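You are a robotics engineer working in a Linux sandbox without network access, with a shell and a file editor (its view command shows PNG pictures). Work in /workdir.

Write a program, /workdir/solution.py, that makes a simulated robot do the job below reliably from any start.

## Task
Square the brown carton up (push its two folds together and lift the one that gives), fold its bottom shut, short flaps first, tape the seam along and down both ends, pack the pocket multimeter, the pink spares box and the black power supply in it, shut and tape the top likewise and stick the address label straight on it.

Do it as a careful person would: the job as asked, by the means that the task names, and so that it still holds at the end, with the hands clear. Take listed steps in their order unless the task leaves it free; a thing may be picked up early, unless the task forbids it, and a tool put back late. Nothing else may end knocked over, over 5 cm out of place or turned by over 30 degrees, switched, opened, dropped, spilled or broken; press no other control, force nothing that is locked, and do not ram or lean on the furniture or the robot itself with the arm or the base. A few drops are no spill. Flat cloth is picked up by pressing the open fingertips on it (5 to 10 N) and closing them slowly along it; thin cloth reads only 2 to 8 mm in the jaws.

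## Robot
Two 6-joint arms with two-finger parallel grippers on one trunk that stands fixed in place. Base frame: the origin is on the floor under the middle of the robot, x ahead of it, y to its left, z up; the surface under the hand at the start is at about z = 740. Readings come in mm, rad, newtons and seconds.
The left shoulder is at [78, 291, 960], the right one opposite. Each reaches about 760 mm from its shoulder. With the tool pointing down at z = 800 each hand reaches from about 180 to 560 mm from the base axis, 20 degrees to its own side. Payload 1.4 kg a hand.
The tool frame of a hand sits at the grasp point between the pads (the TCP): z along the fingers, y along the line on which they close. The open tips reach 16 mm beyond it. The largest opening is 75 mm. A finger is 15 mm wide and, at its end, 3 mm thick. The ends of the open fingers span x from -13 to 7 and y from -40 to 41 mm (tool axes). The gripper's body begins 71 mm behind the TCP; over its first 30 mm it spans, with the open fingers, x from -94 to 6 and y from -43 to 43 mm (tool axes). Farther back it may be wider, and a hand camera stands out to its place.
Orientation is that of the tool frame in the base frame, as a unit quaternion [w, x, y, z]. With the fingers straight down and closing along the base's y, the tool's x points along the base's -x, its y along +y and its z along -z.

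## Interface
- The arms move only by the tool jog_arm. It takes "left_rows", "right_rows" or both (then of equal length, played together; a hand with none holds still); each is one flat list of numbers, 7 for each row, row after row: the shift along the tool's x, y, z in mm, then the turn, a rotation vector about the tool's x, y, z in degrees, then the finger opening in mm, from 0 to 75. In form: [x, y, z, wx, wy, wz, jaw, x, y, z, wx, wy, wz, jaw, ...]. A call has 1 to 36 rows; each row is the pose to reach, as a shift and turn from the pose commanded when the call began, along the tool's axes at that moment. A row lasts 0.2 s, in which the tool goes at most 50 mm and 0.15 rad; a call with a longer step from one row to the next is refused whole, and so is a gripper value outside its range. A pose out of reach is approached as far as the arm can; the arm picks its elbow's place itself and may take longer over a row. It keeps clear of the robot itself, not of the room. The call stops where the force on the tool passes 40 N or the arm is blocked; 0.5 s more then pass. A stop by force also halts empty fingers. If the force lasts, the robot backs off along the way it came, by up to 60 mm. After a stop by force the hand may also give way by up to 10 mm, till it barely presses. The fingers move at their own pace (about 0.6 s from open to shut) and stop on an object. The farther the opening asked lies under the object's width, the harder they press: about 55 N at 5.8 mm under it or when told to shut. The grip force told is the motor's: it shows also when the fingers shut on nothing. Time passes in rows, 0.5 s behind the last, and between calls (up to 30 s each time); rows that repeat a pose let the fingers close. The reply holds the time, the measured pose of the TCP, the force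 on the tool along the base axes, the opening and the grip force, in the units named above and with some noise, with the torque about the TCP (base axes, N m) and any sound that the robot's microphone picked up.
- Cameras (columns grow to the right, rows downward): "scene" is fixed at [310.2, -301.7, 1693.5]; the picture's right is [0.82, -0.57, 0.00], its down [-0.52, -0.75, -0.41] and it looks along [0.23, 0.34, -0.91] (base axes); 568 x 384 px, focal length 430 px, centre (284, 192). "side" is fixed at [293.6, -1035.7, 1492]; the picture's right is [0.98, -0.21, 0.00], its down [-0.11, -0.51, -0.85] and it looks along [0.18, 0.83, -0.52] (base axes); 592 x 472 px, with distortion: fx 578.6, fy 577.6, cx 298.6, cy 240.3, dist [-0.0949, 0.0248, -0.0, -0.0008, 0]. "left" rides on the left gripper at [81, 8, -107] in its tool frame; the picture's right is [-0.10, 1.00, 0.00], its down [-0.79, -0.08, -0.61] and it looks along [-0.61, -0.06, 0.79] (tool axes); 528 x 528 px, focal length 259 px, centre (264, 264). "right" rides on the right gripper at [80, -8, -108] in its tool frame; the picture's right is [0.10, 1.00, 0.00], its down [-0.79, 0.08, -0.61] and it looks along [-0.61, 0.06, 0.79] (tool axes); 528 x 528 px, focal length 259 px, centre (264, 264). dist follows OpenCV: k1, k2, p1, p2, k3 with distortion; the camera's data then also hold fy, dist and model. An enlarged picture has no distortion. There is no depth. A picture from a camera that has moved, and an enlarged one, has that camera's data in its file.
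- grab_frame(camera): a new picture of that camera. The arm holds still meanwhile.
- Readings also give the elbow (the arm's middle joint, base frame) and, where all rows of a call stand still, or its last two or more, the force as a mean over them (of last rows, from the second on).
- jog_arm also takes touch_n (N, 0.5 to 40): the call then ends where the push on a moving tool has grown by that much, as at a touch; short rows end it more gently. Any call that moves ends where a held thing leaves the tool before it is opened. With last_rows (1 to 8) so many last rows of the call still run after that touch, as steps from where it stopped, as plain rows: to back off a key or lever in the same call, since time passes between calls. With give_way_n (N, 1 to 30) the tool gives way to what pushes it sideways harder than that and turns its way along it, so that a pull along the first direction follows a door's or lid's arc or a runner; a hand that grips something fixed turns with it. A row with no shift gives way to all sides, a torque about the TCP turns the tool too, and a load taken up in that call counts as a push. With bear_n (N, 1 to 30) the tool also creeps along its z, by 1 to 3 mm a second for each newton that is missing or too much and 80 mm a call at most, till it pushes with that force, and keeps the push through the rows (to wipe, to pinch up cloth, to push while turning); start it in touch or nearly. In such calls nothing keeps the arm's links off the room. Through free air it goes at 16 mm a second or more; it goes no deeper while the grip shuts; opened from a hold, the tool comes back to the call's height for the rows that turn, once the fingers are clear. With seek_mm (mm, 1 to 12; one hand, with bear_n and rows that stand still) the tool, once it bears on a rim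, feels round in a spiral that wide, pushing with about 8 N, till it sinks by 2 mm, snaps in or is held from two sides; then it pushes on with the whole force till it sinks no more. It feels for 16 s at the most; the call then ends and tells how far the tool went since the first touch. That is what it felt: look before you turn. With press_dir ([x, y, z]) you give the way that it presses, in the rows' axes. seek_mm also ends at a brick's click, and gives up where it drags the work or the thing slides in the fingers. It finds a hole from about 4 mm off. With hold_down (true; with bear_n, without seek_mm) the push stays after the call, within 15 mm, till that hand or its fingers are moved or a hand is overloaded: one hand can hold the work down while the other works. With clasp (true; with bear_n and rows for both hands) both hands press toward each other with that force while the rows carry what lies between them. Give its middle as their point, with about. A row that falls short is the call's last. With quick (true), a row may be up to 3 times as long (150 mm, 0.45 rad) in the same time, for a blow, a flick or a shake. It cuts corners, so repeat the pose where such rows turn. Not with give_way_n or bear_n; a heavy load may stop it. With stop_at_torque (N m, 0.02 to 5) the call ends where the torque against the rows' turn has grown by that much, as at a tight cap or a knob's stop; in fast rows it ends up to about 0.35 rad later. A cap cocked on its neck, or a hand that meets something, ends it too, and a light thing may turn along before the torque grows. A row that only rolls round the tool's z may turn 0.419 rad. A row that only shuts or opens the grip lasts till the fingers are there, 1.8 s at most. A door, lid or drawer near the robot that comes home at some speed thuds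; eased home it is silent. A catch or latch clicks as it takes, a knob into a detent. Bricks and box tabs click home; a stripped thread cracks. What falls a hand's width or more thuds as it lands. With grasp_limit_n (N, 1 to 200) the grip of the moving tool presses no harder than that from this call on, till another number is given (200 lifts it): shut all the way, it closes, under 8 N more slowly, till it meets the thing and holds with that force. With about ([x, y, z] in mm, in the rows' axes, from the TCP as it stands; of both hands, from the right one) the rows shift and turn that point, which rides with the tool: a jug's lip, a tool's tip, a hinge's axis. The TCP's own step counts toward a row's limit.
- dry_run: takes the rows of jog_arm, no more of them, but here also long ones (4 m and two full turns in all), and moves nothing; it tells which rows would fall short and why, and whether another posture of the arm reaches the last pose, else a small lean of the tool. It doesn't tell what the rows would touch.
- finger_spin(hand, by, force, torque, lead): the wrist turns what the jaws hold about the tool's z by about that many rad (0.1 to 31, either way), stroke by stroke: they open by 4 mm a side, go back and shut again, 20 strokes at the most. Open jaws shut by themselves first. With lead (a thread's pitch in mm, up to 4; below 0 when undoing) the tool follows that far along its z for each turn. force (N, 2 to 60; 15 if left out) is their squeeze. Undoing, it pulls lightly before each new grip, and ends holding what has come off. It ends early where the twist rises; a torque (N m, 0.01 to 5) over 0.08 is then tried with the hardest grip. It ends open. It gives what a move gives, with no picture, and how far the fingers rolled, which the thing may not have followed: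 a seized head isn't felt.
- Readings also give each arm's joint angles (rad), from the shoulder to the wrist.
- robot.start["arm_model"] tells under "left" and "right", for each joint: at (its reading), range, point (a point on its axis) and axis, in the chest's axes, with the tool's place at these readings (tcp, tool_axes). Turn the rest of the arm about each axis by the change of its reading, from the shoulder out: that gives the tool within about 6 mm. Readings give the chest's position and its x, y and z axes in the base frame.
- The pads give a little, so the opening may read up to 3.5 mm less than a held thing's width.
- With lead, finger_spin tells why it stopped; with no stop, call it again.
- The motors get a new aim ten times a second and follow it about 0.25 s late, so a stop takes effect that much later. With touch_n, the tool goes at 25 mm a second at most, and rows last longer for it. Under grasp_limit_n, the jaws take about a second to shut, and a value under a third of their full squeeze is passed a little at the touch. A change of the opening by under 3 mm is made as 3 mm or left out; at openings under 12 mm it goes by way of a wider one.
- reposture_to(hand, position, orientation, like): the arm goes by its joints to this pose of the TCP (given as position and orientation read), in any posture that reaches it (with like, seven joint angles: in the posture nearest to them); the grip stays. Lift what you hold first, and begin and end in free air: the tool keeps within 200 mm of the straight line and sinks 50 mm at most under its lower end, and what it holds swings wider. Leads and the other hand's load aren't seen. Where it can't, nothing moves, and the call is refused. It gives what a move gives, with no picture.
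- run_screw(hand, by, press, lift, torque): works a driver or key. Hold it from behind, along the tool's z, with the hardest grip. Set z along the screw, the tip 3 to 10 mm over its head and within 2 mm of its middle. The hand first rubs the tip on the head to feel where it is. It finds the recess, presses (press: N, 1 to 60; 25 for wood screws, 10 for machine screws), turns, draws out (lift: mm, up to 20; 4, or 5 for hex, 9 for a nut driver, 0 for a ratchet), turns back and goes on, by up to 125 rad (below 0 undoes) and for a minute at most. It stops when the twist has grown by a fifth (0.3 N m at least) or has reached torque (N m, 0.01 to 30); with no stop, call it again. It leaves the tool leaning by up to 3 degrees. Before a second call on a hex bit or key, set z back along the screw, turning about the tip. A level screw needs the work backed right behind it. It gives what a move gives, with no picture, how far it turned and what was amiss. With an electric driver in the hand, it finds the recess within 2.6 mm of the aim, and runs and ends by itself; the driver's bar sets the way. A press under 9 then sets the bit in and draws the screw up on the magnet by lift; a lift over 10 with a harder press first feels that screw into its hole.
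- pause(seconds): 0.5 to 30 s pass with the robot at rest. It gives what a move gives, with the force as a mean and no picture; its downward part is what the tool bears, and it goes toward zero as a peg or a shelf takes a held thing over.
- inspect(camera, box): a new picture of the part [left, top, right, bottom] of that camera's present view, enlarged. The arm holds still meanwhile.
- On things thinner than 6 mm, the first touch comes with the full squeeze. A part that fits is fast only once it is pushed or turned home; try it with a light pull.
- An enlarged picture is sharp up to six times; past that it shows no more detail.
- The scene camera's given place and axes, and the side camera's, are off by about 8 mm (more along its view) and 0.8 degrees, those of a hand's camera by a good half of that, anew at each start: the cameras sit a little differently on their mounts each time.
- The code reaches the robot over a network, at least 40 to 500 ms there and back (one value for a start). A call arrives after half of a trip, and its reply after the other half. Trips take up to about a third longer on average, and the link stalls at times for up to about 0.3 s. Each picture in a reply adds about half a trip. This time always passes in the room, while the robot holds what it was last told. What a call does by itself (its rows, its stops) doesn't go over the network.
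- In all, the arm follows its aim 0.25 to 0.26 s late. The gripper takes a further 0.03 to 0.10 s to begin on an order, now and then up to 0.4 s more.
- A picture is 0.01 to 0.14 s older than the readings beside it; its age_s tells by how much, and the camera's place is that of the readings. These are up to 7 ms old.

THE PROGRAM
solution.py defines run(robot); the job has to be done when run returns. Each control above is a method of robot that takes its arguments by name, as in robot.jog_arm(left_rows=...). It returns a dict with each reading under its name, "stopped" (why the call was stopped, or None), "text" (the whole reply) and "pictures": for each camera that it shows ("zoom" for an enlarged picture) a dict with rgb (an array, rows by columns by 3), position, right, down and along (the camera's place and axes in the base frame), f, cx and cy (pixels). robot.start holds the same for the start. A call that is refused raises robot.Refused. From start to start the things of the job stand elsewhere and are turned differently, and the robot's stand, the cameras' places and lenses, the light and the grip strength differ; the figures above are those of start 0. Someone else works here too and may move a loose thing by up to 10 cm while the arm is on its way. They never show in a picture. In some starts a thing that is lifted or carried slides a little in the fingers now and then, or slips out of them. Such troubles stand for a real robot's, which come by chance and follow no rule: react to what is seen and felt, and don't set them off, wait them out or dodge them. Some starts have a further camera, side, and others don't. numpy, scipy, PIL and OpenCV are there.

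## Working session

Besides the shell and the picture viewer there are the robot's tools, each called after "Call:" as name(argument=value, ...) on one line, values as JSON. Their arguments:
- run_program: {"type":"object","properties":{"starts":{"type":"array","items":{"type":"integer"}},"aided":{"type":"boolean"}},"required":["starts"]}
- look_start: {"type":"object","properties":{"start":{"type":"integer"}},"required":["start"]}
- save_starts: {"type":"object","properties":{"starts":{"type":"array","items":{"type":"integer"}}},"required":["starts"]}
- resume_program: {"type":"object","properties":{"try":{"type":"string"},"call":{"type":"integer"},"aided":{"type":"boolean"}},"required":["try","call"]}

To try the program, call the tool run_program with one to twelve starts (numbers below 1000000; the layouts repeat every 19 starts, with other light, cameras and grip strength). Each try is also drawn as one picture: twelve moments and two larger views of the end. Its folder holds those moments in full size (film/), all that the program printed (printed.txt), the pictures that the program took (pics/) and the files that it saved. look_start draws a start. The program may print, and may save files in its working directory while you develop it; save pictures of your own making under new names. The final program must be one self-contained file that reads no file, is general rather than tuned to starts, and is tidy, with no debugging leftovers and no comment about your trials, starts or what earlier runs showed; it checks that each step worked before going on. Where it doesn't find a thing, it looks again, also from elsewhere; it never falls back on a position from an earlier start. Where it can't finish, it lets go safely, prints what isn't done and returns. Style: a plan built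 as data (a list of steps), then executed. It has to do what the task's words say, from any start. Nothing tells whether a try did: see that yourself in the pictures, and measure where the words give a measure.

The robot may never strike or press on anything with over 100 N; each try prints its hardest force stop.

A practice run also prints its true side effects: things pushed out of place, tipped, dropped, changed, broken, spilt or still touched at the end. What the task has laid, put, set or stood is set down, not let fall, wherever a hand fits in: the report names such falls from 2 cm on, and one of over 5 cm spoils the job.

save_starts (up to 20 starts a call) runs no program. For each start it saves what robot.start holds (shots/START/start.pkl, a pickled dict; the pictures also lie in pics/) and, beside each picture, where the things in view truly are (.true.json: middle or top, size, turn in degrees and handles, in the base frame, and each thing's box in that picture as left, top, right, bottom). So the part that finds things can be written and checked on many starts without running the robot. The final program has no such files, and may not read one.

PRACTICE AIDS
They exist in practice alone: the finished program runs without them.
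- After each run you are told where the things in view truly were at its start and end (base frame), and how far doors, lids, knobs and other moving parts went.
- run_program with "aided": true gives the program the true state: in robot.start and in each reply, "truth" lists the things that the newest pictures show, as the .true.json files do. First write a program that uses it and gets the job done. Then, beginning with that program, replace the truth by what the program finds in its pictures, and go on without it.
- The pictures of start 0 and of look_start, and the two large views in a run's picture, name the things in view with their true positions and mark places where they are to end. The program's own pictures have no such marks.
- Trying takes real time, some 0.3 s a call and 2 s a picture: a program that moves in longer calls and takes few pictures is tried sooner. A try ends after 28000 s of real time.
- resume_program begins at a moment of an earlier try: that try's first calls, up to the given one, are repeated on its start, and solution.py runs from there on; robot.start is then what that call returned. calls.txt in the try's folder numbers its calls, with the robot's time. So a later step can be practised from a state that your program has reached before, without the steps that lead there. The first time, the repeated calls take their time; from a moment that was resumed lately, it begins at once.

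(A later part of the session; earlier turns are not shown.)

```bash
cd /workdir; cat src/world.py; cat src/find.py
```

```text
class Box:
    def __init__(self, pose, size):
        self.pose, self.half = pose, np.array(size, float) / 2

    def distance(self, points):
        q = np.abs((points - self.pose.p) @ self.pose.R) - self.half
        return np.linalg.norm(np.maximum(q, 0), axis=-1) + np.minimum(q.max(-1), 0)

    def at(self, place):
        return Box(place @ self.pose, 2 * self.half)


def block(pose, x, y, z):
    """A box given by its spans along the axes of a pose."""
    spans = np.array([x, y, z], float)
    return Box(pose @ Pose(spans.mean(1)), np.abs(spans[:, 1] - spans[:, 0]))


def level(p, yaw):
    return Pose(p, rot(UP, yaw))


def string_of_balls(a, b, radius, step=None, n=None):
    n = n or max(1, math.ceil(norm(np.subtract(b, a)) / (step or radius)))
    return np.column_stack([np.linspace(a, b, n + 1), np.full(n + 1, radius)])


@functools.lru_cache(None)
def hand_balls(side, jaw):
    """The hand as balls (x, y, z, radius) in the TCP's axes."""
    eye = (86, 8 if side == "left" else -8, -114)
    parts = [string_of_balls((-43, 0, -120), (-43, 0, -165), 34), string_of_balls((-10, 0, -135), eye, 8, 16), [(*eye, 19)]]
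    for s in (-1, 1):
        for f in np.linspace(0, 1, 8):
            for y in (jaw / 2 + 1.5, jaw / 2 + 1.5 + 20 * f):
                parts.append(string_of_balls((6, s * y, 15 - 86 * f), (-7 - 86 * f, s * y, 15 - 86 * f), 1.5, 16))
        for y in (15, 42):
            parts.append(string_of_balls((-8, s * y, -86), (-80, s * y, -86), 15))
    return np.vstack(parts)


def arm_balls(side, tcp, jaw, carried=None):
    """Hand, wrist and arm as balls in the base frame."""
    balls = hand_balls(side, round(jaw / 5) * 5)
    if carried is not None:
        balls = np.vstack([balls, carried])
    q = joints_for(side, tcp.p, tcp.R)[0]
    r = heading(math.degrees(q[0]) * (-1 if side == "left" else 1))
    along = lambda pitch: r * math.sin(pitch) + UP * math.cos(pitch)
    elbow = vec(60, 300 if side == "left" else -300, 960) + r * 20 + along(q[1]) * UPPER
    knuckle = tcp @ vec(-CRANK, 0, -HAND)
    link, out = along(q[1] + q[2] + q[3]), along(q[1] + q[2] + q[3] - math.pi / 2)
    wrist, motor = knuckle - link * WRIST, Pose(knuckle, np.column_stack([link, cross(out, link), out]))
    return np.vstack([carried_along(tcp, balls), carried_along(motor, MOTOR_BALLS),
                      string_of_balls(knuckle, wrist, 42, n=2), string_of_balls(wrist, elbow, 44, n=FOREARM_BALLS - 1)])


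def clearance(balls, boxes):
    return min((np.min(b.distance(balls[:, :3]) - balls[:, 3]) for b in boxes), default=500.0)


def apart(balls, others):
    return np.min(cdist(balls[:, :3], others[:, :3]) - balls[:, 3:] - others[:, 3])


TABLE_TOP = block(ORIGIN, (-500, 1500), (-1500, 1500), (0, TABLE))
STAND = [block(ORIGIN, (-300, 168), (-450, 450), (0, 884)), *(block(ORIGIN, (0, 120), (s * 245, s * 355), (0, 1005)) for s in (-1, 1))]
TRUNK_FRONT, FOREARM_BALLS = 95.0, 7
MOTOR_BALLS = np.array([(19 * cos(a), 19 * sin(a), z, 15) for a in range(0, 360, 60) for z in (52, 79)])

LONG, WIDE, HIGH, FLAP, CARD = 220.0, 150.0, 96.0, 76.0, 3.5
ON_FLAPS, ON_BOTTOM = HIGH + FLAP, HIGH + CARD


class Carton:
    """The opened carton. Its pose lies in the middle of its lower end, x to the right, z to its upper end;
    rim is the height of the upper creases, skew how far it is out of square, folded how far the upper flaps are bent in."""
    PLACES = {"left": (-1, 0), "right": (1, 0), "near": (0, -1), "far": (0, 1)}

    def __init__(self, pose, rim, skew=0.0, **folded):
        self.pose, self.rim, self.skew = pose, rim, skew
        self.folded = {**dict.fromkeys(self.PLACES, 0.0), **folded}
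        self.u, self.t = pose.R[:, 0], cross(UP, pose.R[:, 0])
        self.stands, self.flat = pose.R[2, 2] > 0.7, min(self.folded["near"], self.folded["far"]) > 84
        self.place = level((*(pose @ vec(0, 0, rim - HIGH / 2))[:2], TABLE), bearing(self.u))

    def bent(self, **folded):
        return Carton(self.pose, self.rim, self.skew, **{**self.folded, **folded})

    def moved(self, pose):
        return Carton(pose, self.rim, self.skew, **self.folded)

    def loose(self):
        """The flaps that have been bent and lie uppermost, unless they are held flat."""
        bent = [name for name, angle in self.folded.items() if angle > 15 and not self.flat]
        return [name for name in bent if name not in SIDES] or bent

    def at(self, x=0.0, y=0.0, z=0.0):
        return self.pose @ vec(x, y, self.rim + z)

    def holds(self, point):
        """Whether a point lies between the walls or the upright flaps."""
        return block(self.pose, (-LONG / 2, LONG / 2), (-WIDE / 2, WIDE / 2), (0, self.rim + FLAP)).distance(point) < 0

    def flap(self, name, angle=None):
        """A flap's pose: in the middle of its crease, y outward from its face, z toward its free edge."""
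        (x, y), s, c = self.PLACES[name], sin(self.skew), cos(self.skew)
        out, up = self.pose.R @ vec(x * c, y - x * s, 0), self.pose.R[:, 2]
        upright = Pose(self.at(x * LONG / 2 + y * s * WIDE / 2, y * c * WIDE / 2, -CARD * abs(x)), frame(up, y=out))
        return upright.turned(cross(out, up), self.folded[name] if angle is None else angle)

    def leaf(self, name, angle=None):
        half = (WIDE if self.PLACES[name][0] else LONG) / 2 - 3
        return block(self.flap(name, angle), (-half, half), (0, CARD), (0, FLAP))

    def boxes(self):
        parts = []
        for name, (x, _) in self.PLACES.items():
            crease, half, wall = self.flap(name, 0), (WIDE if x else LONG) / 2, HIGH - 2 * CARD * abs(x)
            parts.append(block(crease, (-half, half), (0, CARD), (-wall, 0)))
            if not (self.flat and x):
                parts.append(self.leaf(name))
            if self.rim == ON_FLAPS:
                parts.append(block(crease, (3 - half, half - 3), (0, CARD), (-wall - FLAP, -wall)))
        if self.rim == ON_BOTTOM:
            parts.append(block(self.pose, (-LONG / 2, LONG / 2), (-WIDE / 2, WIDE / 2), (0, 2 * CARD)))
        return parts


def lying(place, rim, skew=0.0):
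    """The carton on its side with the upper end toward the robot; place is on the table under the middle of its walls."""
    return Carton(place @ Pose((0, rim - HIGH / 2, WIDE / 2 * cos(skew) + CARD), rot((1, 0, 0), 90)), rim, skew)


def flat_carton(place, opened=2.0):
    """The panels of the carton lying on its front wall; place is under the middle of that wall, x toward the right fold."""
    boxes, corner = [], place @ Pose((-LONG / 2, 0, CARD + 1))
    for length, turn in ((LONG, opened), (WIDE, 180 - opened), (LONG, opened), (WIDE, 0)):
        crease = HIGH / 2 - (CARD if length == WIDE else 0)
        boxes.append(block(corner, (0, length), (-crease, crease), (-CARD, 0)))
        boxes += [block(corner, (3, length - 3), (s * crease, s * (crease + FLAP)), (-CARD, 0)) for s in (-1, 1)]
        corner = corner @ Pose((length, 0, 0), rot((0, -1, 0), turn))
    return boxes


def brick(x, y, z):
    return block(ORIGIN, (-x / 2, x / 2), (-y / 2, y / 2), (0, z))


def carried_along(place, balls):
    return np.column_stack([place @ balls[:, :3], balls[:, 3]])


FLAT, GUN, LABEL, LEAFLET = "flat carton", "tape gun", "address label", "leaflet"
METER, SPARES, SUPPLY = "pocket multimeter", "pink spares box", "black power supply"
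ITEMS = {METER: (105.0, 55.0, 29.0), SPARES: (90.0, 50.0, 28.0), SUPPLY: (80.0, 45.0, 30.0)}
LABEL_HEIGHT, SHEET = 75.0, Pose((0, 0, 0), rot((-1, 0, 0), 28))
PINCH = Pose((0, -40, LABEL_HEIGHT))
LABEL_BALLS = np.vstack([string_of_balls(PINCH @ (x, 0, 0), PINCH @ (x, 85, -14), 18) for x in (-22, 22)])

# Each thing's axes start on the table: under an item's middle (x along it), the label's middle (y into the feeder),
# the middle of the leaflet's foot (y backward) and the middle of the gun's roll (x toward its nose).
BODIES = {**{name: [brick(*size)] for name, size in ITEMS.items()},
          FLAT: [block(ORIGIN, (-110, 260), (-124, 124), (0, 13))],
          LABEL: [block(ORIGIN, (-60, 60), (-33, 85), (0, 76)), block(ORIGIN, (-39, 39), (-58, 0), (73, 77))],
          LEAFLET: [block(SHEET, (-210, 210), (0, 100), (0, 300))],
          GUN: [block(level((0, 0, 0), yaw), (-52, 52), (-24, 24), (0, 56)) for yaw in (0, 45, 90, 135)]
          + [block(ORIGIN, (-186, -55), (-37, -13), (0, 46)), block(level((0, 0, 0), -30), (50, 132), (-14, 24), (0, 58))]}
ROLLER, HANDLE = Pose((103.5, -61, 30)), vec(-88, -25.5, 26)
GUN_BALLS = np.vstack([[(28 * cos(a), 28 * sin(a), 30, 27) for a in range(0, 360, 45)],
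                       string_of_balls((-175, -25, 30), (-60, -25, 30), 16), string_of_balls((104, -61, 10), (104, -61, 46), 12),
                       string_of_balls((88, -38, 8), (88, -38, 50), 7), string_of_balls((-55, -40, 3), (95, -60, 3), 5, 15)])


def item_balls(name):
    length, width, height = ITEMS[name]
    r = height / 2
    return np.vstack([string_of_balls((r - length / 2, y, r), (length / 2 - r, y, r), r) for y in (r - width / 2, width / 2 - r)])


# How a thing is held: its width at the grip, the opening and the force for it, its shape, its working point and its load.
Hold = collections.namedtuple("Hold", "width opening force balls point load")
HOLDS = {**{name: Hold(size[1] - 2, size[1] + 20, 22, item_balls(name), ORIGIN, (1.0, UP * 15)) for name, size in ITEMS.items()},
         GUN: Hold(22, 60, 200, GUN_BALLS, ROLLER, (4.0, vec(-105, 50, -5))), LABEL: Hold(0, 14, 20, LABEL_BALLS, PINCH, None)}
LOOKS = {
    FLAT: Outline(flat_carton(ORIGIN), wood=np.add(border(330, 210, 10), (75, 0, 0))),
    METER: Outline([brick(100, 51, 24)], loop(rectangle(92, 45, 27)), step=7, yellow=border(99, 50, 24), black=border(50, 30, 27)),
    SPARES: Outline([brick(90, 50, 28)], step=7, pink=border(84, 45, 28)),
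    SUPPLY: Outline([brick(78, 43, 28.5)], step=7, black=border(68, 34, 28.5), wood=border(100, 66, 28.5)),
    LABEL: Outline(lines=loop(rectangle(77, 116, LABEL_HEIGHT)), step=7, white=border(68, 106, LABEL_HEIGHT),
                   black=[(x, y, LABEL_HEIGHT) for x in (-50, 50) for y in range(-20, 80, 15)]),
    GUN: Outline([block(ORIGIN, (-186, -62), (-36, -15), (17, 43))], step=9,
                 lines=loop(circle(UP * 55, 37, 24)) + loop(circle(UP * 55, 53.7, 32)) + loop(circle(vec(103, -61, 57), 12, 10)),
                 orange=circle(UP * 55, 45, 10), blue=circle(UP * 55, 26, 6) + [(x, -25, 45) for x in range(-175, -70, 15)]),
    LEAFLET: Outline(lines=loop([SHEET @ (x, 0, z) for x, z in ((-210, 0), (210, 0), (210, 300), (-210, 300))]),
                     white=[(x, 8, 10) for x in range(-200, 201, 25)],
                     wood=[(x, -14, 0) for x in range(-200, 201, 50)] + [(x, 8, 10) for x in (-230, -220, 220, 230)] * 2)}
INSIDE_LOOKS = {name: LOOKS[name].at(Pose(UP * 2 * CARD)) for name in ITEMS}
del INSIDE_LOOKS[SUPPLY].colours["wood"]
CLOSE_LOOKS = {**{name: Outline(LOOKS[name].boxes, loop(rectangle(92, 45, 27)) * (name == METER), step=3) for name in ITEMS},
               GUN: Outline(LOOKS[GUN].boxes, loop(circle(UP * 55, 37, 120)) + loop(circle(UP * 55, 53.7, 160)), step=2)}
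ZONES = {**dict.fromkeys([*ITEMS, LABEL], (470, 80, 300, 300)),
         FLAT: (420, -150, 240, 280), GUN: (480, -480, 260, 280), LEAFLET: (700, -200, 220, 320)}


class Sighting:
    """Where a thing seems to be, how clear its edges and its colours are there, and how loosely the edges fix it."""

    def __init__(self, found, edges, colours, doubt):
        self.found, self.edges, self.colours, self.doubt = found, edges, colours, max(doubt[:3])
        self.merit = edges + colours - self.doubt / 5
        self.sure = edges > 0.27 and colours > (0.3 if edges < 0.75 else 0.1) and self.doubt < 1.2


def best_views(views, outline, count=8):
    middle = outline.points.mean(0)
    return sorted(views, key=lambda v: -v.shows(outline.points, ()).mean() / norm(v.pose.p - middle))[:count]


def locate(views, outline, place, reach, turn, others=()):
    """Search and fit a rigid thing."""
    sightings = []
    for spot in [place] + search(views, outline, place, reach, turn):
        near, put = best_views(views, outline.at(spot)), lambda x: spot @ level((x[0], x[1], 0), x[2])
        x, doubt = refine(near, lambda x: outline.at(put(x)), (0, 0, 0), (6, 6, 4), others)
        found = outline.at(put(x))
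        taken = any(box.distance(found.points.mean(0) - UP * 2) < 0 for box in others)
        sightings.append(Sighting(put(x), *np.multiply(clearness(near, found, others), not taken), doubt))
    return max(sightings, key=lambda s: s.merit)


def locate_held(view, outline, tcp, grip):
    """How a thing lies in the fingers, as the TCP in its axes: it can have slid along the pads and turned between them."""
    held, sightings = lambda x: Pose((x[0], x[3], x[1]), rot((0, 1, 0), x[2])) @ grip.inv(), []
    shape = lambda x: outline.at(tcp @ held(x))
    for seed in itertools.product((0, -9, 9), repeat=3):
        x, doubt = refine([view], shape, (*seed, 0), (3, 3, 3, 1), (), (12, 8, 5, 3, 2) if any(seed) else (5, 3, 2))
        sightings.append(Sighting(held(x).inv(), clearness([view], shape(x))[0] - norm(x) / 150 + 0.18 * (not any(seed)), 1.0, doubt / 5))
    return max(sightings, key=lambda s: s.edges)


def locate_label(views, pinch, droop):
    """Fit the label as a strip that bends along its length: the pose of its pinched end, and its bends."""
    end = lambda x: pinch @ level(x[:3], x[3])

    def shape(x):
        spine = [end(x).turned(-end(x).R[:, 0], x[4]) @ Pose((0, -57 - PINCH.p[1], 0))]
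        for bend in (*x[5:], 0):
            spine.append(spine[-1] @ Pose((0, 38, 0), rot((-1, 0, 0), bend)))
        rim = [p @ vec(38, 0, 0) for p in spine] + [p @ vec(-38, 0, 0) for p in spine[::-1]]
        return Outline(lines=loop(rim), step=5, white=[p @ vec(side, y, 0) for p in spine[:-1] for side in (-34, 34) for y in (10, 28)])

    fits = []
    for across, along, yaw in itertools.product((0, -10, 10), (0, -8, 8), (0, -12, 12)):
        x = (across, along, 0, yaw, 0, droop, droop / 4)
        for widths in ((9, 6, 4), (4, 3), (2, 1.5)):
            x, doubt = refine(views, shape, x, (5, 5, 1, 4, 2, 6, 5), (), widths)
        fits.append((Sighting(end(x), *clearness(views, shape(x)), doubt / 3), x[4:]))
        if fits[-1][0].edges > 0.78:
            break
    return max(fits, key=lambda fit: fit[0].edges)


def carton_look(box, taped):
    return Outline(box.boxes(), [(box.at(-107, y, CARD), box.at(107, y, CARD)) for y in (-24, 24) if taped], step=10)


def locate_carton(views, box, reach, turn, others=(), trust=1.0):
    """Search and fit the opened carton, with its skew and the angles of its upper flaps; trust is how sure those are."""
    stance, sightings = box.place.inv() @ box.pose, []
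    spread = [6, 6, 3, 3] + [6 if name in box.loose() else 0.01 if box.flat else 2 for name in box.folded]
    for spot in [box.place] + search(views, carton_look(box.moved(stance), box.flat), box.place, reach, turn, 2):
        def put(x):
            place = spot @ level((x[0], x[1], 0), x[2])
            return Carton(place if box.stands else lying(place, box.rim, x[3]).pose, box.rim, x[3], **dict(zip(box.folded, x[4:])))

        shape = lambda x: carton_look(put(x), box.flat)
        x, _ = refine(views, shape, [0, 0, 0, box.skew, *box.folded.values()], spread, others, (7, 5, 4, 3))
        found = put(x).bent(**box.folded)
        for name in box.loose() if trust == 1 or box.folded["near"] > 36 else ("far", "near", *SIDES):
            if name not in SIDES or found.folded["far"] < 15:
                found = found.bent(**{name: flap_angle(views, found, name, others, trust)})
        x, doubt = refine(views, shape, [*x[:4], *found.folded.values()], spread, others, (2.5, 2, 1.5, 1.2))
        sightings.append(Sighting(put(x), *clearness(views, shape(x), others), doubt))
    return max(sightings, key=lambda s: s.merit - box.place.gap(s.found.place)[0] / 2000)


def flap_angle(views, box, name, others, trust):
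    """The angle at which the edges of a flap show best, its free edge above all; in doubt, the one that is expected."""
    others = [*others, *(b for b in box.boxes() if np.any(b.pose.p != box.leaf(name).pose.p))]

    def merit(angle):
        leaf = box.leaf(name, angle)
        end = Outline(lines=[leaf.pose @ (leaf.half * [(-1, y, 1), (1, y, 1)]) for y in (-1, 1)], step=8)
        shown = (clearness(views, end, [leaf, *others])[0] + clearness(views, Outline([leaf], step=8), others)[0]) / 1.5
        return shown - trust * np.clip(abs(angle - box.folded[name]) - 5, 0, 25) / 100

    return max(np.arange(0.0, 110.0 if name in SIDES else 71.0, 2.5), key=merit)


def tape_shows(view, box, points, outward):
    """How much more orange these points of the seam are than the card beside them; nan where the view does not tell."""
    across = points + np.multiply.outer((-8, 8, -46, 46), box.t)[:, None]
    hue = view.sample(view.project(across), view.shade) @ (1, 0, -1)
    seen = np.all([view.shows(row, box.boxes()) for row in across], axis=0) & (unit(view.pose.p - points.mean(0)) @ outward > 0.25)
    return np.where(seen, hue[:2].min(0) - hue[2:].min(0), np.nan)


def table_edges(views):
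    """How far ahead the table begins, and how far to the left it ends."""
    def wooden(low, size, share, axis):
        return np.quantile(plan(views, low, size, TABLE, ["wood"])["wood"][..., 0], share, axis=axis) > 0.4

    near = 130 + PIXEL * np.argmax(np.cumsum(0.5 - np.append(False, wooden(vec(130, -400), (200, 300), 0.5, 0))))
    return near, 150 + PIXEL * np.argmax(np.cumsum(wooden(vec(near + 20, 150), (190, 150), 0.75, 1) - 0.5))
```

```bash
cd /workdir; cat src/dev.py; cat tools/fake.py; cat tools/lab.py; cat tools/build.py tools/go.py tools/l.sh tools/fall.sh
```

```text
# development helpers (never part of the final program)
import json, pickle, os, time, sys
from PIL import Image
np.set_printoptions(precision=1, suppress=True, linewidth=200)
_log = open('log.txt', 'a')
def L(*a):
    print(*a, file=_log); _log.flush()
_n = [0]
def savepic(pic, name, rig=None, truth=None):
    Image.fromarray(pic['rgb']).save(name + '.png')
    d = {k: v for k, v in pic.items() if k != 'rgb'}
    if rig is not None:
        d['now'] = {k: v for k, v in rig.now.items() if k not in ('pictures', 'truth', 'text')}
    d['truth'] = truth
    pickle.dump(d, open(name + '.pkl', 'wb'))
def proj(pic, P):
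    d = np.asarray(P, float) - pic['position']
    z = d @ np.asarray(pic['along'])
    return np.stack([pic['cx'] + pic['f'] * (d @ np.asarray(pic['right'])) / z, pic['cy'] + pic['f'] * (d @ np.asarray(pic['down'])) / z], -1)
FIX = {}; TR = {}
def fixed_cam(rig, cam):
    if cam not in FIX:
        FIX[cam] = rig.robot.start.get('pictures', {}).get(cam) or rig.robot.grab_frame(camera=cam)['pictures'][cam]
    return FIX[cam]
def snap(rig, name, cam='side', at=None, size=250):
    if at is None:
        r = rig.robot.grab_frame(camera=cam); pic = r['pictures'][cam]
    else:
        base = fixed_cam(rig, cam) if cam in ('side', 'scene') else rig.robot.grab_frame(camera=cam)['pictures'][cam]
        u = proj(base, at); H, W = base['rgb'].shape[:2]
        s = base['f'] * size / np.linalg.norm(np.asarray(at) - base['position'])
        sy = s * H / W
        u = [min(max(u[0], s), W - s), min(max(u[1], sy), H - sy)]
        box = [max(0, u[0] - s), max(0, u[1] - sy), min(W, u[0] + s), min(H, u[1] + sy)]
        r = rig.robot.inspect(camera=cam, box=[int(round(b)) for b in box]); pic = r['pictures']['zoom']
    _n[0] += 1
    savepic(pic, f's{_n[0]:03d}_{name}_{cam}', rig, list(TR.values()))
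    return pic
CALLS = []
class Counted:
    def __init__(self, robot, n=0):
        self._r, self.n = robot, n
        self.start, self.Refused = robot.start, robot.Refused
    def __getattr__(self, name):
        f = getattr(self._r, name)
        def call(**k):
            self.n += 1
            r = f(**k)
            for x in (r.get('truth') or []): TR[x['name']] = x
            if r.get('stopped') or 'out of reach' in r.get('text', ''): L('   !! call', self.n, r.get('stopped'), [l for l in r['text'].splitlines() if 'reach' in l][:1])
            if r.get('sound'): L('   sound', self.n, r['sound'])
            return r
        return call
def pk(o):
    return ('P', o.p, o.R) if isinstance(o, Pose) else {k: pk(v) for k, v in o.items()} if isinstance(o, dict) else [pk(v) for v in o] if isinstance(o, list) else ('O', type(o).__name__, pk({k: v for k, v in o.__dict__.items() if k not in ('rig', 'robot')})) if type(o).__name__ in globals() and hasattr(o, '__dict__') and not isinstance(o, np.ndarray) else o
def unpk(o):
    if isinstance(o, tuple) and len(o) == 3 and isinstance(o[0], str) and o[0] == 'P': return Pose(o[1], o[2])
    if isinstance(o, tuple) and len(o) == 3 and isinstance(o[0], str) and o[0] == 'O':
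        x = globals()[o[1]].__new__(globals()[o[1]]); x.__dict__.update(unpk(o[2])); return x
    return {k: unpk(v) for k, v in o.items()} if isinstance(o, dict) else [unpk(v) for v in o] if isinstance(o, list) else o
JOB=[None]; FAKE=os.getcwd().startswith('/tmp/fake')
def mark(job, name):
    rig=job.rig; state={k:v for k,v in job.__dict__.items() if k not in('rig','left','right')}
    pickle.dump(dict(n=rig.robot.n, hands=pk(rig.hands), world=pk(rig.world), now={k: v for k, v in rig.now.items() if k != 'pictures'}, tr=TR, fix=FIX, frame=pk(FRAME), state=pk(state)), open(f'mark_{name}.pkl', 'wb'))
    L(f'MARK {name} call {rig.robot.n} t={rig.now["clock"]:.0f}')
def begin(robot, run=None, name=None):
    if run is None:
        rig = Rig(Counted(robot)); TR.update({x['name']: x for x in robot.start.get('truth') or []})
        for c in ('side', 'scene'):
            if c in robot.start['pictures']: FIX[c] = robot.start['pictures'][c]
        JOB[0]=Job(rig); return JOB[0]
    import glob
    m = pickle.load(open(glob.glob(f'/workdir/runs/{run}*/mark_{name}.pkl')[0], 'rb'))
    rig = Rig.__new__(Rig); rig.robot = Counted(robot, m['n']); rig.now = m['now']
    rig.hands = unpk(m['hands']); rig.left, rig.right = rig.hands['left'], rig.hands['right']
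    for h in rig.hands.values(): h.rig = rig; h.__dict__.setdefault('astray',False)
    rig.world = {**unpk(m['world']),'stand':STAND}; TR.update(m['tr']); FIX.update(m['fix']); FRAME[:]=unpk(m['frame'])
    JOB[0]=job=Job(rig); job.__dict__.update(unpk(m['state'])); job.brink=job.brink or 300; job.packed=job.packed if isinstance(job.packed,dict) else dict.fromkeys(job.packed,ORIGIN); job.labelled=int(job.labelled); return job
FRAME=[]
def note(*a):
    rig=JOB[0].rig
    if not FAKE: line(rig,' '.join(str(np.round(x,1)) if not isinstance(x,str) else x for x in a)+' '+' '.join(x[7:] for x in rig.now['text'].splitlines() if x.startswith('heard')))
def true_place(name):
    key,off,k={FLAT:('brown carton',(0,0,0),0),GUN:('blue tape gun',(35,11,0),0),LEAFLET:('carton leaflet',(0,-93,0),0),LABEL:(LABEL,(0,0,0),0)}.get(name,(name,(0,0,0),90))
    if key in TR: return level((*TR[key]['centre'][:2],TABLE),TR[key]['yaw']+k)@Pose(off)
def off(p,t,period=360):
    if t is None or not FRAME: return ''
    t=FRAME[0]@t; return f'err {(t.inv()@p.p)[:2]} {wrap(bearing(p.R[:,0])-bearing(t.R[:,0]),period):.1f}'
def spy(g):
    snap0,loc0,lc0,survey0=Job.snapshot,locate,locate_carton,survey
    def snapshot(self,side,bare=False):
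        v=snap0(self,side,bare); _n[0]+=1; v.n=_n[0]; f=f'p{_n[0]:03d}_{"held_" if bare else ""}{side}'; Image.fromarray(v.rgb).save(f+'.png')
        pickle.dump(dict(view=pk({k:x for k,x in v.__dict__.items() if k not in('rgb','shade','edges','free')}),free=np.packbits(v.free),truth=dict(TR),box=pk(self.box),world=pk(self.rig.world),frame=pk(FRAME),hands=pk(self.rig.hands),now={k:x for k,x in self.rig.now.items() if k!='pictures'},places=pk(self.places)),open(f+'.pkl','wb')); return v
    def loc(views,outline,*a):
        t=time.time(); s=loc0(views,outline,*a); n=next(k for k,o in [*LOOKS.items(),*INSIDE_LOOKS.items()] if o is outline)
        if len(views)<5 or not s.sure: L(f'   see {n.split()[0 if n==SPARES else -1]} p{views[0].n} e{s.edges:.2f} c{s.colours:.2f} d{s.doubt:.1f} {"" if s.sure else "UNSURE"} moved',vec(*a[0].gap(s.found)),off(s.found,true_place(n),180 if n in ITEMS else 360))
        return s
    def lc(views,box,*a):
        t=time.time(); s=lc0(views,box,*a); b=s.found; w=[TR.get(f'brown carton {k} wall') for k in SIDES]
        tp=level((*(np.add(w[0]['centre'],w[1]['centre'])/2)[:2],TABLE),TR['brown carton']['yaw']) if all(w) else None
        L(f'   see box p{views[0].n} e{s.edges:.2f} d{s.doubt:.1f} {"" if s.sure else "UNSURE"} moved',vec(*box.pose.gap(b.pose)),off(b.place,tp,180),f'skew {b.skew:.0f}/{90-w[0]["now"] if w[0] else 0:.0f}',np.round(list(b.folded.values())).astype(int),flaps(),f'{time.time()-t:.0f}s')
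        return s
    def sv(job):
        survey0(job); N=[n for n in job.places if true_place(n)]
        if N:
            A,B=(np.array([f(n).p[:2] for n in N]) for f in(true_place,job.places.get)); a,b=A-A.mean(0),B-B.mean(0); R=rot(UP,math.degrees(math.atan2(np.sum(a[:,0]*b[:,1]-a[:,1]*b[:,0]),np.sum(a*b))))
            FRAME[:]=[Pose(vec(*B.mean(0),0)-R@vec(*A.mean(0),0),R)]; L('survey edge',job.edge,job.brink,'worst',round(max(norm((FRAME[0]@true_place(n)).p-job.places[n].p) for n in N),1))
    if not FAKE: Job.snapshot=snapshot; g['locate']=loc; g['locate_carton']=lc; PLAN[0]=PLAN[0]._replace(action=sv)
MARKS=dict(zip([x.name for x in PLAN],'survey share gun room square stood slid short tuck long tape up pm aside pp ps short2 tuck2 long2 tape2 back got laid label'.split()))
class Stop(BaseException): pass
LAST=[None]; NT=[0,99]
def done(job,step):
    n=MARKS[step.name]
    if FAKE: L(n)
    else: mark(job,n)
    if n==LAST[0]: raise Stop
def failed(job,step,e):
    import traceback; NT[0]+=1; L('TROUBLE',MARKS[step.name],e,'@'+'>'.join(f'{f.name}:{f.lineno}' for f in traceback.extract_tb(e.__traceback__) if f.filename.endswith('steps.py')))
    if not FAKE: line(job.rig,'   at'); snap(job.rig,'trouble','scene'); mark(job,f'trouble{NT[0]}')
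    if NT[0]>=NT[1] or FAKE: raise Stop
def play(job,last=None,troubles=99,upset=False):
    LAST[0]=last; NT[:]=0,troubles
    try:
        if upset: free_hands(job); take_stock(job)
        left=carry_out(job,PLAN); L('LEFT',[MARKS[x.name] for x in left]); free_hands(job)
    except Stop: pass
    except Exception:
        import traceback
        if FAKE: raise
        L(traceback.format_exc(limit=-4))
def flaps():
    return ' '.join(f"{''.join(w[0] if w not in ('bottom','back') else ('B' if w=='bottom' else 'k') for w in n.split()[2:4])}={x['now']:.0f}" for n,x in sorted(TR.items()) if 'now' in x and abs(x['now'])>0.6 and 'back wall' not in n and 'right wall' not in n)
def line(rig, tag, sides=SIDES):
    c = TR.get('brown carton', {})
    L(tag, *(s[0]+'m%d,%d,%d F%d,%d,%d'%(*np.round(rig.hands[s].miss),*np.round(rig.now.get(s+"_mean force",rig.now[s+"_force"]))) for s in sides), flaps(), 'C', *(int(v) for v in [*c.get('centre',()),c.get('yaw',0),c.get('tilt',0)]))
def dsnap(name,size=110):
    if FAKE: return
    job=JOB[0]; snap(job.rig,name,'side' if 'side' in FIX else 'scene',label_place(job.box)@vec(0,20,10),size)
def snap_on(tag,size=120,at=None):
    """take zoomed pictures whenever note(tag) is called"""
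    g=globals(); old=g['note']
    def n2(*a):
        old(*a); rig=JOB[0].rig
        if a[0]==tag:
            for c in FIX: snap(rig,tag,c,at() if at else (rig.left.pose.p+rig.right.pose.p)/2,size)
    g['note']=n2
# dry run of solution.py on an ideal robot with ideal eyes: catches slips, unreachable rows and near misses
import sys,os,runpy,pickle,shutil,json,glob,time,traceback
import numpy as np
D=f'/tmp/fake{os.getpid()}'; os.makedirs(D); os.chdir(D)
g=runpy.run_path('/workdir/solution.py'); G=g['run'].__globals__; Pose=G['Pose']
EDGES=[300,154,310,180,150,194,150,300,290,150,230,156,335,320,296,345,220,290,196]
BRINKS=[440,330,335,370,300,255,380,490,455,305,405,340,335,350,250,320,320,370,330]
class Fake:
    class Refused(Exception): pass
    def __init__(s,n):
        s.start=pickle.load(open(f'/workdir/shots/{n}/start.pkl','rb')); s.now=dict(s.start); s.worst={}; s.t=0
    def out(s): return {**s.now,'stopped':None,'text':'','truth':[],'pictures':{**s.start['pictures'],'zoom':s.start['pictures']['scene']}}
    def jog_arm(s,**k):
        job=G['JOB'][0]; rig=job.rig; s.now={**rig.now}; f=sys._getframe(); where=[]
        while f:
            if f.f_code.co_filename.endswith('steps.py'): where.append(f'{f.f_code.co_name}:{f.f_lineno}')
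            f=f.f_back
        B={}
        for side in ('left','right'):
            if side+'_rows' in k:
                h=rig.hands[side]; R=np.reshape(k[side+'_rows'],(-1,7)); P=[h.aim@Pose(r[:3],G['from_rotvec'](np.radians(r[3:6]))) for r in R]
                room=[G['joints_for'](side,p.p,p.R) for p in P]; i=int(np.argmin([r[1] for r in room]))
                if room[i][1]<0.05: s.bad(where,side[0]+' reach',round(room[i][1],2),np.degrees(room[i][0]).round().astype(int))
                B[side]=[G['arm_balls'](side,h.flaws.true(p),r[6],h.carried) for p,r in zip(P,R)]
                for n,b in rig.world.items():
                    if n not in('carton',G['FLAT'],'table',*getattr(job,'touch',())):
                        c=min(G['clearance'](x,b) for x in B[side][::2]+B[side][-1:])
                        if c<3 and not (n in G['ITEMS'] or n in(G['GUN'],G['LABEL'])) or c<3 and b[0].distance(h.goal.p)>(130 if n==G['GUN'] else 45): s.bad(where,side[0]+' hits '+n,round(c),min(((G['clearance'](y[None],b),tuple(y.round().astype(int).tolist())) for x in B[side][::2]+B[side][-1:] for y in x[np.argsort(np.min([q.distance(x[:,:3]) for q in b],0)-x[:,3])[:1]]))[1])
                p=h.goal@h.tool.inv(); q=h.flaws.joints(p)[0]; p=G['pose_for'](side,q-G['PLAY']*(G['own_weight'](side,q)-h.strain(q,h.push)))
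                s.now[side+'_position']=p.p.tolist(); s.now[side+'_orientation']=G['to_quat'](p.R); s.now[side+'_grip_width']=R[-1,6] if R[-1,6] else next((G['HOLDS'][n].width for n,q in job.places.items() if n in G['HOLDS'] and (h.held==n or n in rig.world and min(b.distance((h.goal@h.tool.inv()).p) for b in rig.world[n])<12)),3)
        n=len(R); s.t+=n*.2+.8
        c=min(G['apart'](*[B[x][i] if x in B else rig.hands[x].balls() for x in('left','right')]) for i in range(0,n,2))
        if c<3 and not(where and 'lay_label' in where[0] and c>-7): s.bad(where,'arms',round(c))
        return s.out()
    def bad(s,where,what,v,*more):
        k=(where[0] if where else '',what)
        if k not in s.worst or v<s.worst[k][0]: s.worst[k]=(v,*more)
    def __getattr__(s,name):
        def f(**k): s.now={**G['JOB'][0].rig.now}; s.t+=k.get('seconds',0); return s.out()
        return f
def seen(self,name,*sides,afresh=False,**k):
    for side in sides if afresh else (): self.step_back(side,self.rig.world[name][0].pose.p,300)
    return 0
def seen_carton(self,*sides,afresh=False,**k):
    for side in sides if afresh else (): self.step_back(side,self.box.place.p+(0,0,110),370)
    return 0
G['Job'].see,G['Job'].see_carton,G['Job'].see_held=seen,seen_carton,lambda *a:None
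G['Job'].see_label_held=lambda s:None; G['locate_label']=lambda v,p,d:(G['Sighting'](p,1,1,[0]*3),np.zeros(2)); G['tape_shows']=lambda v,b,p,o:np.ones(len(p)) if (G['unit'](v.pose.p-p.mean(0))@o>.25) else np.full(len(p),np.nan)
def loc(views,outline,place,*a):
    job=G['JOB'][0]
    if outline is G['INSIDE_LOOKS'][G['METER']] and job.right.jaw==75 and getattr(job,'k',0): place=job.box.place@Pose((3,-47,0))
    job.k=1; return G['Sighting'](place,1,1,[0]*3)
G['locate']=loc
def shot(self,side,bare=False):
    h=self.rig.hands[side]
    class V: pose=h.goal@h.tool.inv()@G['EYE']
    return V
G['Job'].snapshot=shot
if os.environ.get("V"):
    pu=G["pick_up"]; G["pick_up"]=lambda job,hand,name,grip:(print("pick",hand.side,name,job.places[name].p,grip.p,grip.R[:,2],G["grip_room"](hand,name,job.places[name]@grip)),pu(job,hand,name,grip))
ALL=pickle.load(open('/workdir/tools/layouts.pkl','rb'))
for n in ([int(a) for a in sys.argv[1:]] or range(19)):
    def survey(job):
        for k,p in G['unpk'](ALL[n]).items(): job.know(G['FLAT'] if k=='carton' else k,p)
        job.brink,job.edge,job.gun_home=BRINKS[n],EDGES[n],job.places[G['GUN']]; G['park'](job,'left','right')
    G['PLAN'][0]=G['PLAN'][0]._replace(action=survey); G['begin']=(lambda b:lambda robot,*a:b(robot))(G['begin']); F=Fake(n); t=time.time(); msg=[]; G['L']=lambda *a:msg.append(a); G['START']=0
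    if 'FAKE_HOOK' in G: G['FAKE_HOOK'](G)
    try: g['run'](F)
    except Exception: traceback.print_exc(limit=-4)
    w=G['JOB'][0].work
    print(' L%d'%n,f'{F.t:.0f}s cpu{time.time()-t:.0f}',w and w[G["ON_FLAPS"]].p[:2],''.join(a[0][0] for a in msg if a[0]=='pick'),*[m for m in msg if m[0] in('TROUBLE','SAY')],*[f'\n     {k[0]} {k[1]} {" ".join(map(str,v))}' for k,v in F.worst.items()])
shutil.rmtree(D)
# offline helpers: exec(open('/workdir/tools/lab.py').read())
import sys,glob; sys.path.insert(0,'/workdir/tools')
from load import load; import os; os.makedirs('/tmp/w',exist_ok=True); os.chdir('/tmp/w'); load(globals())
ALL=pickle.load(open('/workdir/tools/layouts.pkl','rb'))
EDGES=[300,154,310,180,150,194,150,300,290,150,230,156,335,320,296,345,220,290,196]
class R0:
    Refused=ZeroDivisionError
    start=pickle.load(open('/workdir/shots/0/start.pkl','rb'))
def newjob(n=None):
    job=Job(Rig(R0)); JOB[0]=job
    if n is not None:
        for k,p in unpk(ALL[n]).items(): job.know(FLAT if k=='carton' else k,p)
        job.edge=EDGES[n]; job.gun_home=job.places[GUN]
    return job
def lv(run,n):
    f=glob.glob(f'/workdir/runs/{run}/p{n:03d}_*.png')[0]; d=pickle.load(open(f[:-3]+'pkl','rb'))
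    v=View.__new__(View); v.__dict__.update(unpk(d['view'])); v.rgb=np.array(Image.open(f).convert('RGB')); v.free=np.unpackbits(d['free'])[:528*528].reshape(528,528)
    shade=np.log(cv2.GaussianBlur(v.rgb.astype(np.float32),(0,0),0.8)+8); v.shade,v.edges=shade-v.wood(shade,unpk(d['world']).get('carton',())),edge_map(shade,v.free); v.n=n
    v.d={k:unpk(x) for k,x in d.items() if k not in('view','free')}; v.others=[b for k,bs in v.d['world'].items() if k not in('carton','table') for b in bs]; return v
def draw(v,*outlines,crop=None,k=1,others=()):
    im=cv2.resize(v.rgb,None,fx=k,fy=k,interpolation=cv2.INTER_CUBIC)
    for o,c in zip(outlines,[(255,0,0),(0,255,0),(0,200,255)]):
        for u in v.project(o.points[v.shows(o.points,[*o.boxes,*others])]): cv2.circle(im,tuple(int(x) for x in (u+.5)*k),1,c,-1)
    if crop is not None:
        c=np.clip(v.project(crop[0]),crop[1],528-crop[1]).astype(int)*k; r=crop[1]*k; im=im[c[1]-r:c[1]+r,c[0]-r:c[0]+r]
    return im
def tile(ims,cols=4,out='/workdir/v/a.png'):
    h,w=max(i.shape[0] for i in ims),max(i.shape[1] for i in ims); W=np.zeros((h*((len(ims)+cols-1)//cols),w*cols,3),np.uint8)
    for j,i in enumerate(ims): W[j//cols*h:j//cols*h+i.shape[0],j%cols*w:j%cols*w+i.shape[1]]=i
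    Image.fromarray(W).save(out)
def held_view(run,n):
    v=lv(run,n); h=v.d['hands'][v.side]
    class RG: now=v.d['now']
    h.rig=RG; return v,h
def atmark(run,name):
    job=begin(R0,run,name); return job
def topview(job,extra=(),k=0.9):
    im=np.full((int(620*k),int(1150*k),3),255,np.uint8); P=lambda p:(int((480-p[1])*k),int((760-p[0])*k))
    for b in (job.kept_free if job.kept_free is not None else ()): cv2.circle(im,P(b),int(b[3]*k),(235,235,200),-1)
    for name,bs in job.rig.world.items():
        for b in bs if name!='table' else ():
            c=np.array([P(b.pose@(b.half*s)) for s in itertools.product((-1,1),repeat=3)],np.int32); cv2.polylines(im,[cv2.convexHull(c)],True,{METER:(200,160,0),SPARES:(255,0,160),SUPPLY:(0,0,0)}.get(name,(90,90,255)),1+(name in ITEMS))
    cv2.line(im,P((job.edge,480)),P((job.edge,-670)),(0,160,0)); cv2.line(im,P((140,job.brink)),P((760,job.brink)),(0,160,0))
    for p in extra: cv2.circle(im,P(p),2,(255,0,0),-1)
    return im
# build.py: write the final, self-contained solution.py from src/
import re
parts=[open(f'/workdir/src/{m}.py').read().strip('\n') for m in 'base rig world cam edges find look steps plan'.split()]
text='\n\n\n'.join(parts)+'\n'
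text=re.sub(r'^ *(note|dsnap|done|failed)\(.*\n','',text,flags=re.M)
open('/workdir/solution.py','w').write(text); open('/workdir/old/final.py','w').write(text); compile(text,'solution.py','exec'); print(len(text.splitlines()),'lines')
# go.py LAST NTROUBLES [RUN MARK [extra code]]: write the dev solution.py (from the start, or resumed at a mark) and print the call number
import sys,re,glob
a=sys.argv[1:]; src="import sys; sys.path.insert(0,'/workdir/tools')\nfrom load import load; load(globals())\ndef run(robot):\n"
if len(a)<3: src+=f"    play(begin(robot),'{a[0]}',{a[1]})\n"
else:
    src+=f"    job=begin(robot,'{a[2]}','{a[3]}'); {a[4] if a[4:] else 'pass'}\n    play(job,'{a[0]}',{a[1]},{a[3].startswith('trouble')})\n"
    print(re.findall(f'MARK {a[3]} call \\d+',open(glob.glob(f'/workdir/runs/{a[2]}*/log.txt')[0]).read()))
open('/workdir/solution.py','w').write(src)
#!/bin/bash
# l.sh RUN [from-pattern] [to-pattern]: compact log
for d in /workdir/runs/$1*; do echo "== ${d##*/}"; sed -n "/${2:-.}/,/${3:-ZZZZ}/p" $d/log.txt | sed -E "s/ (${X:-lB|rB|fB|kB|lw})=[0-9-]+//g; s/ (kt|ft|lt|rt)=-?[0-3]\b//g; s/rip(, rip)+/rip+/; s/ +/ /g" | cut -c1-${W:-140}; grep -A14 Traceback $d/printed.txt | tail -5; done
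#!/bin/bash
cd /workdir; python3 tools/go.py label 1; (python3 tools/fake.py 0 1 2 3 4 5 6 7 8 9 > /tmp/w/f1.txt 2>&1 &  python3 tools/fake.py 10 11 12 13 14 15 16 17 18 > /tmp/w/f2.txt 2>&1; wait); cat /tmp/w/f1.txt /tmp/w/f2.txt | tr -d '\n' | sed -E 's/(L[0-9]+ [0-9]+s cpu)/\n\1/g; s/  +/ | /g'; echo
```

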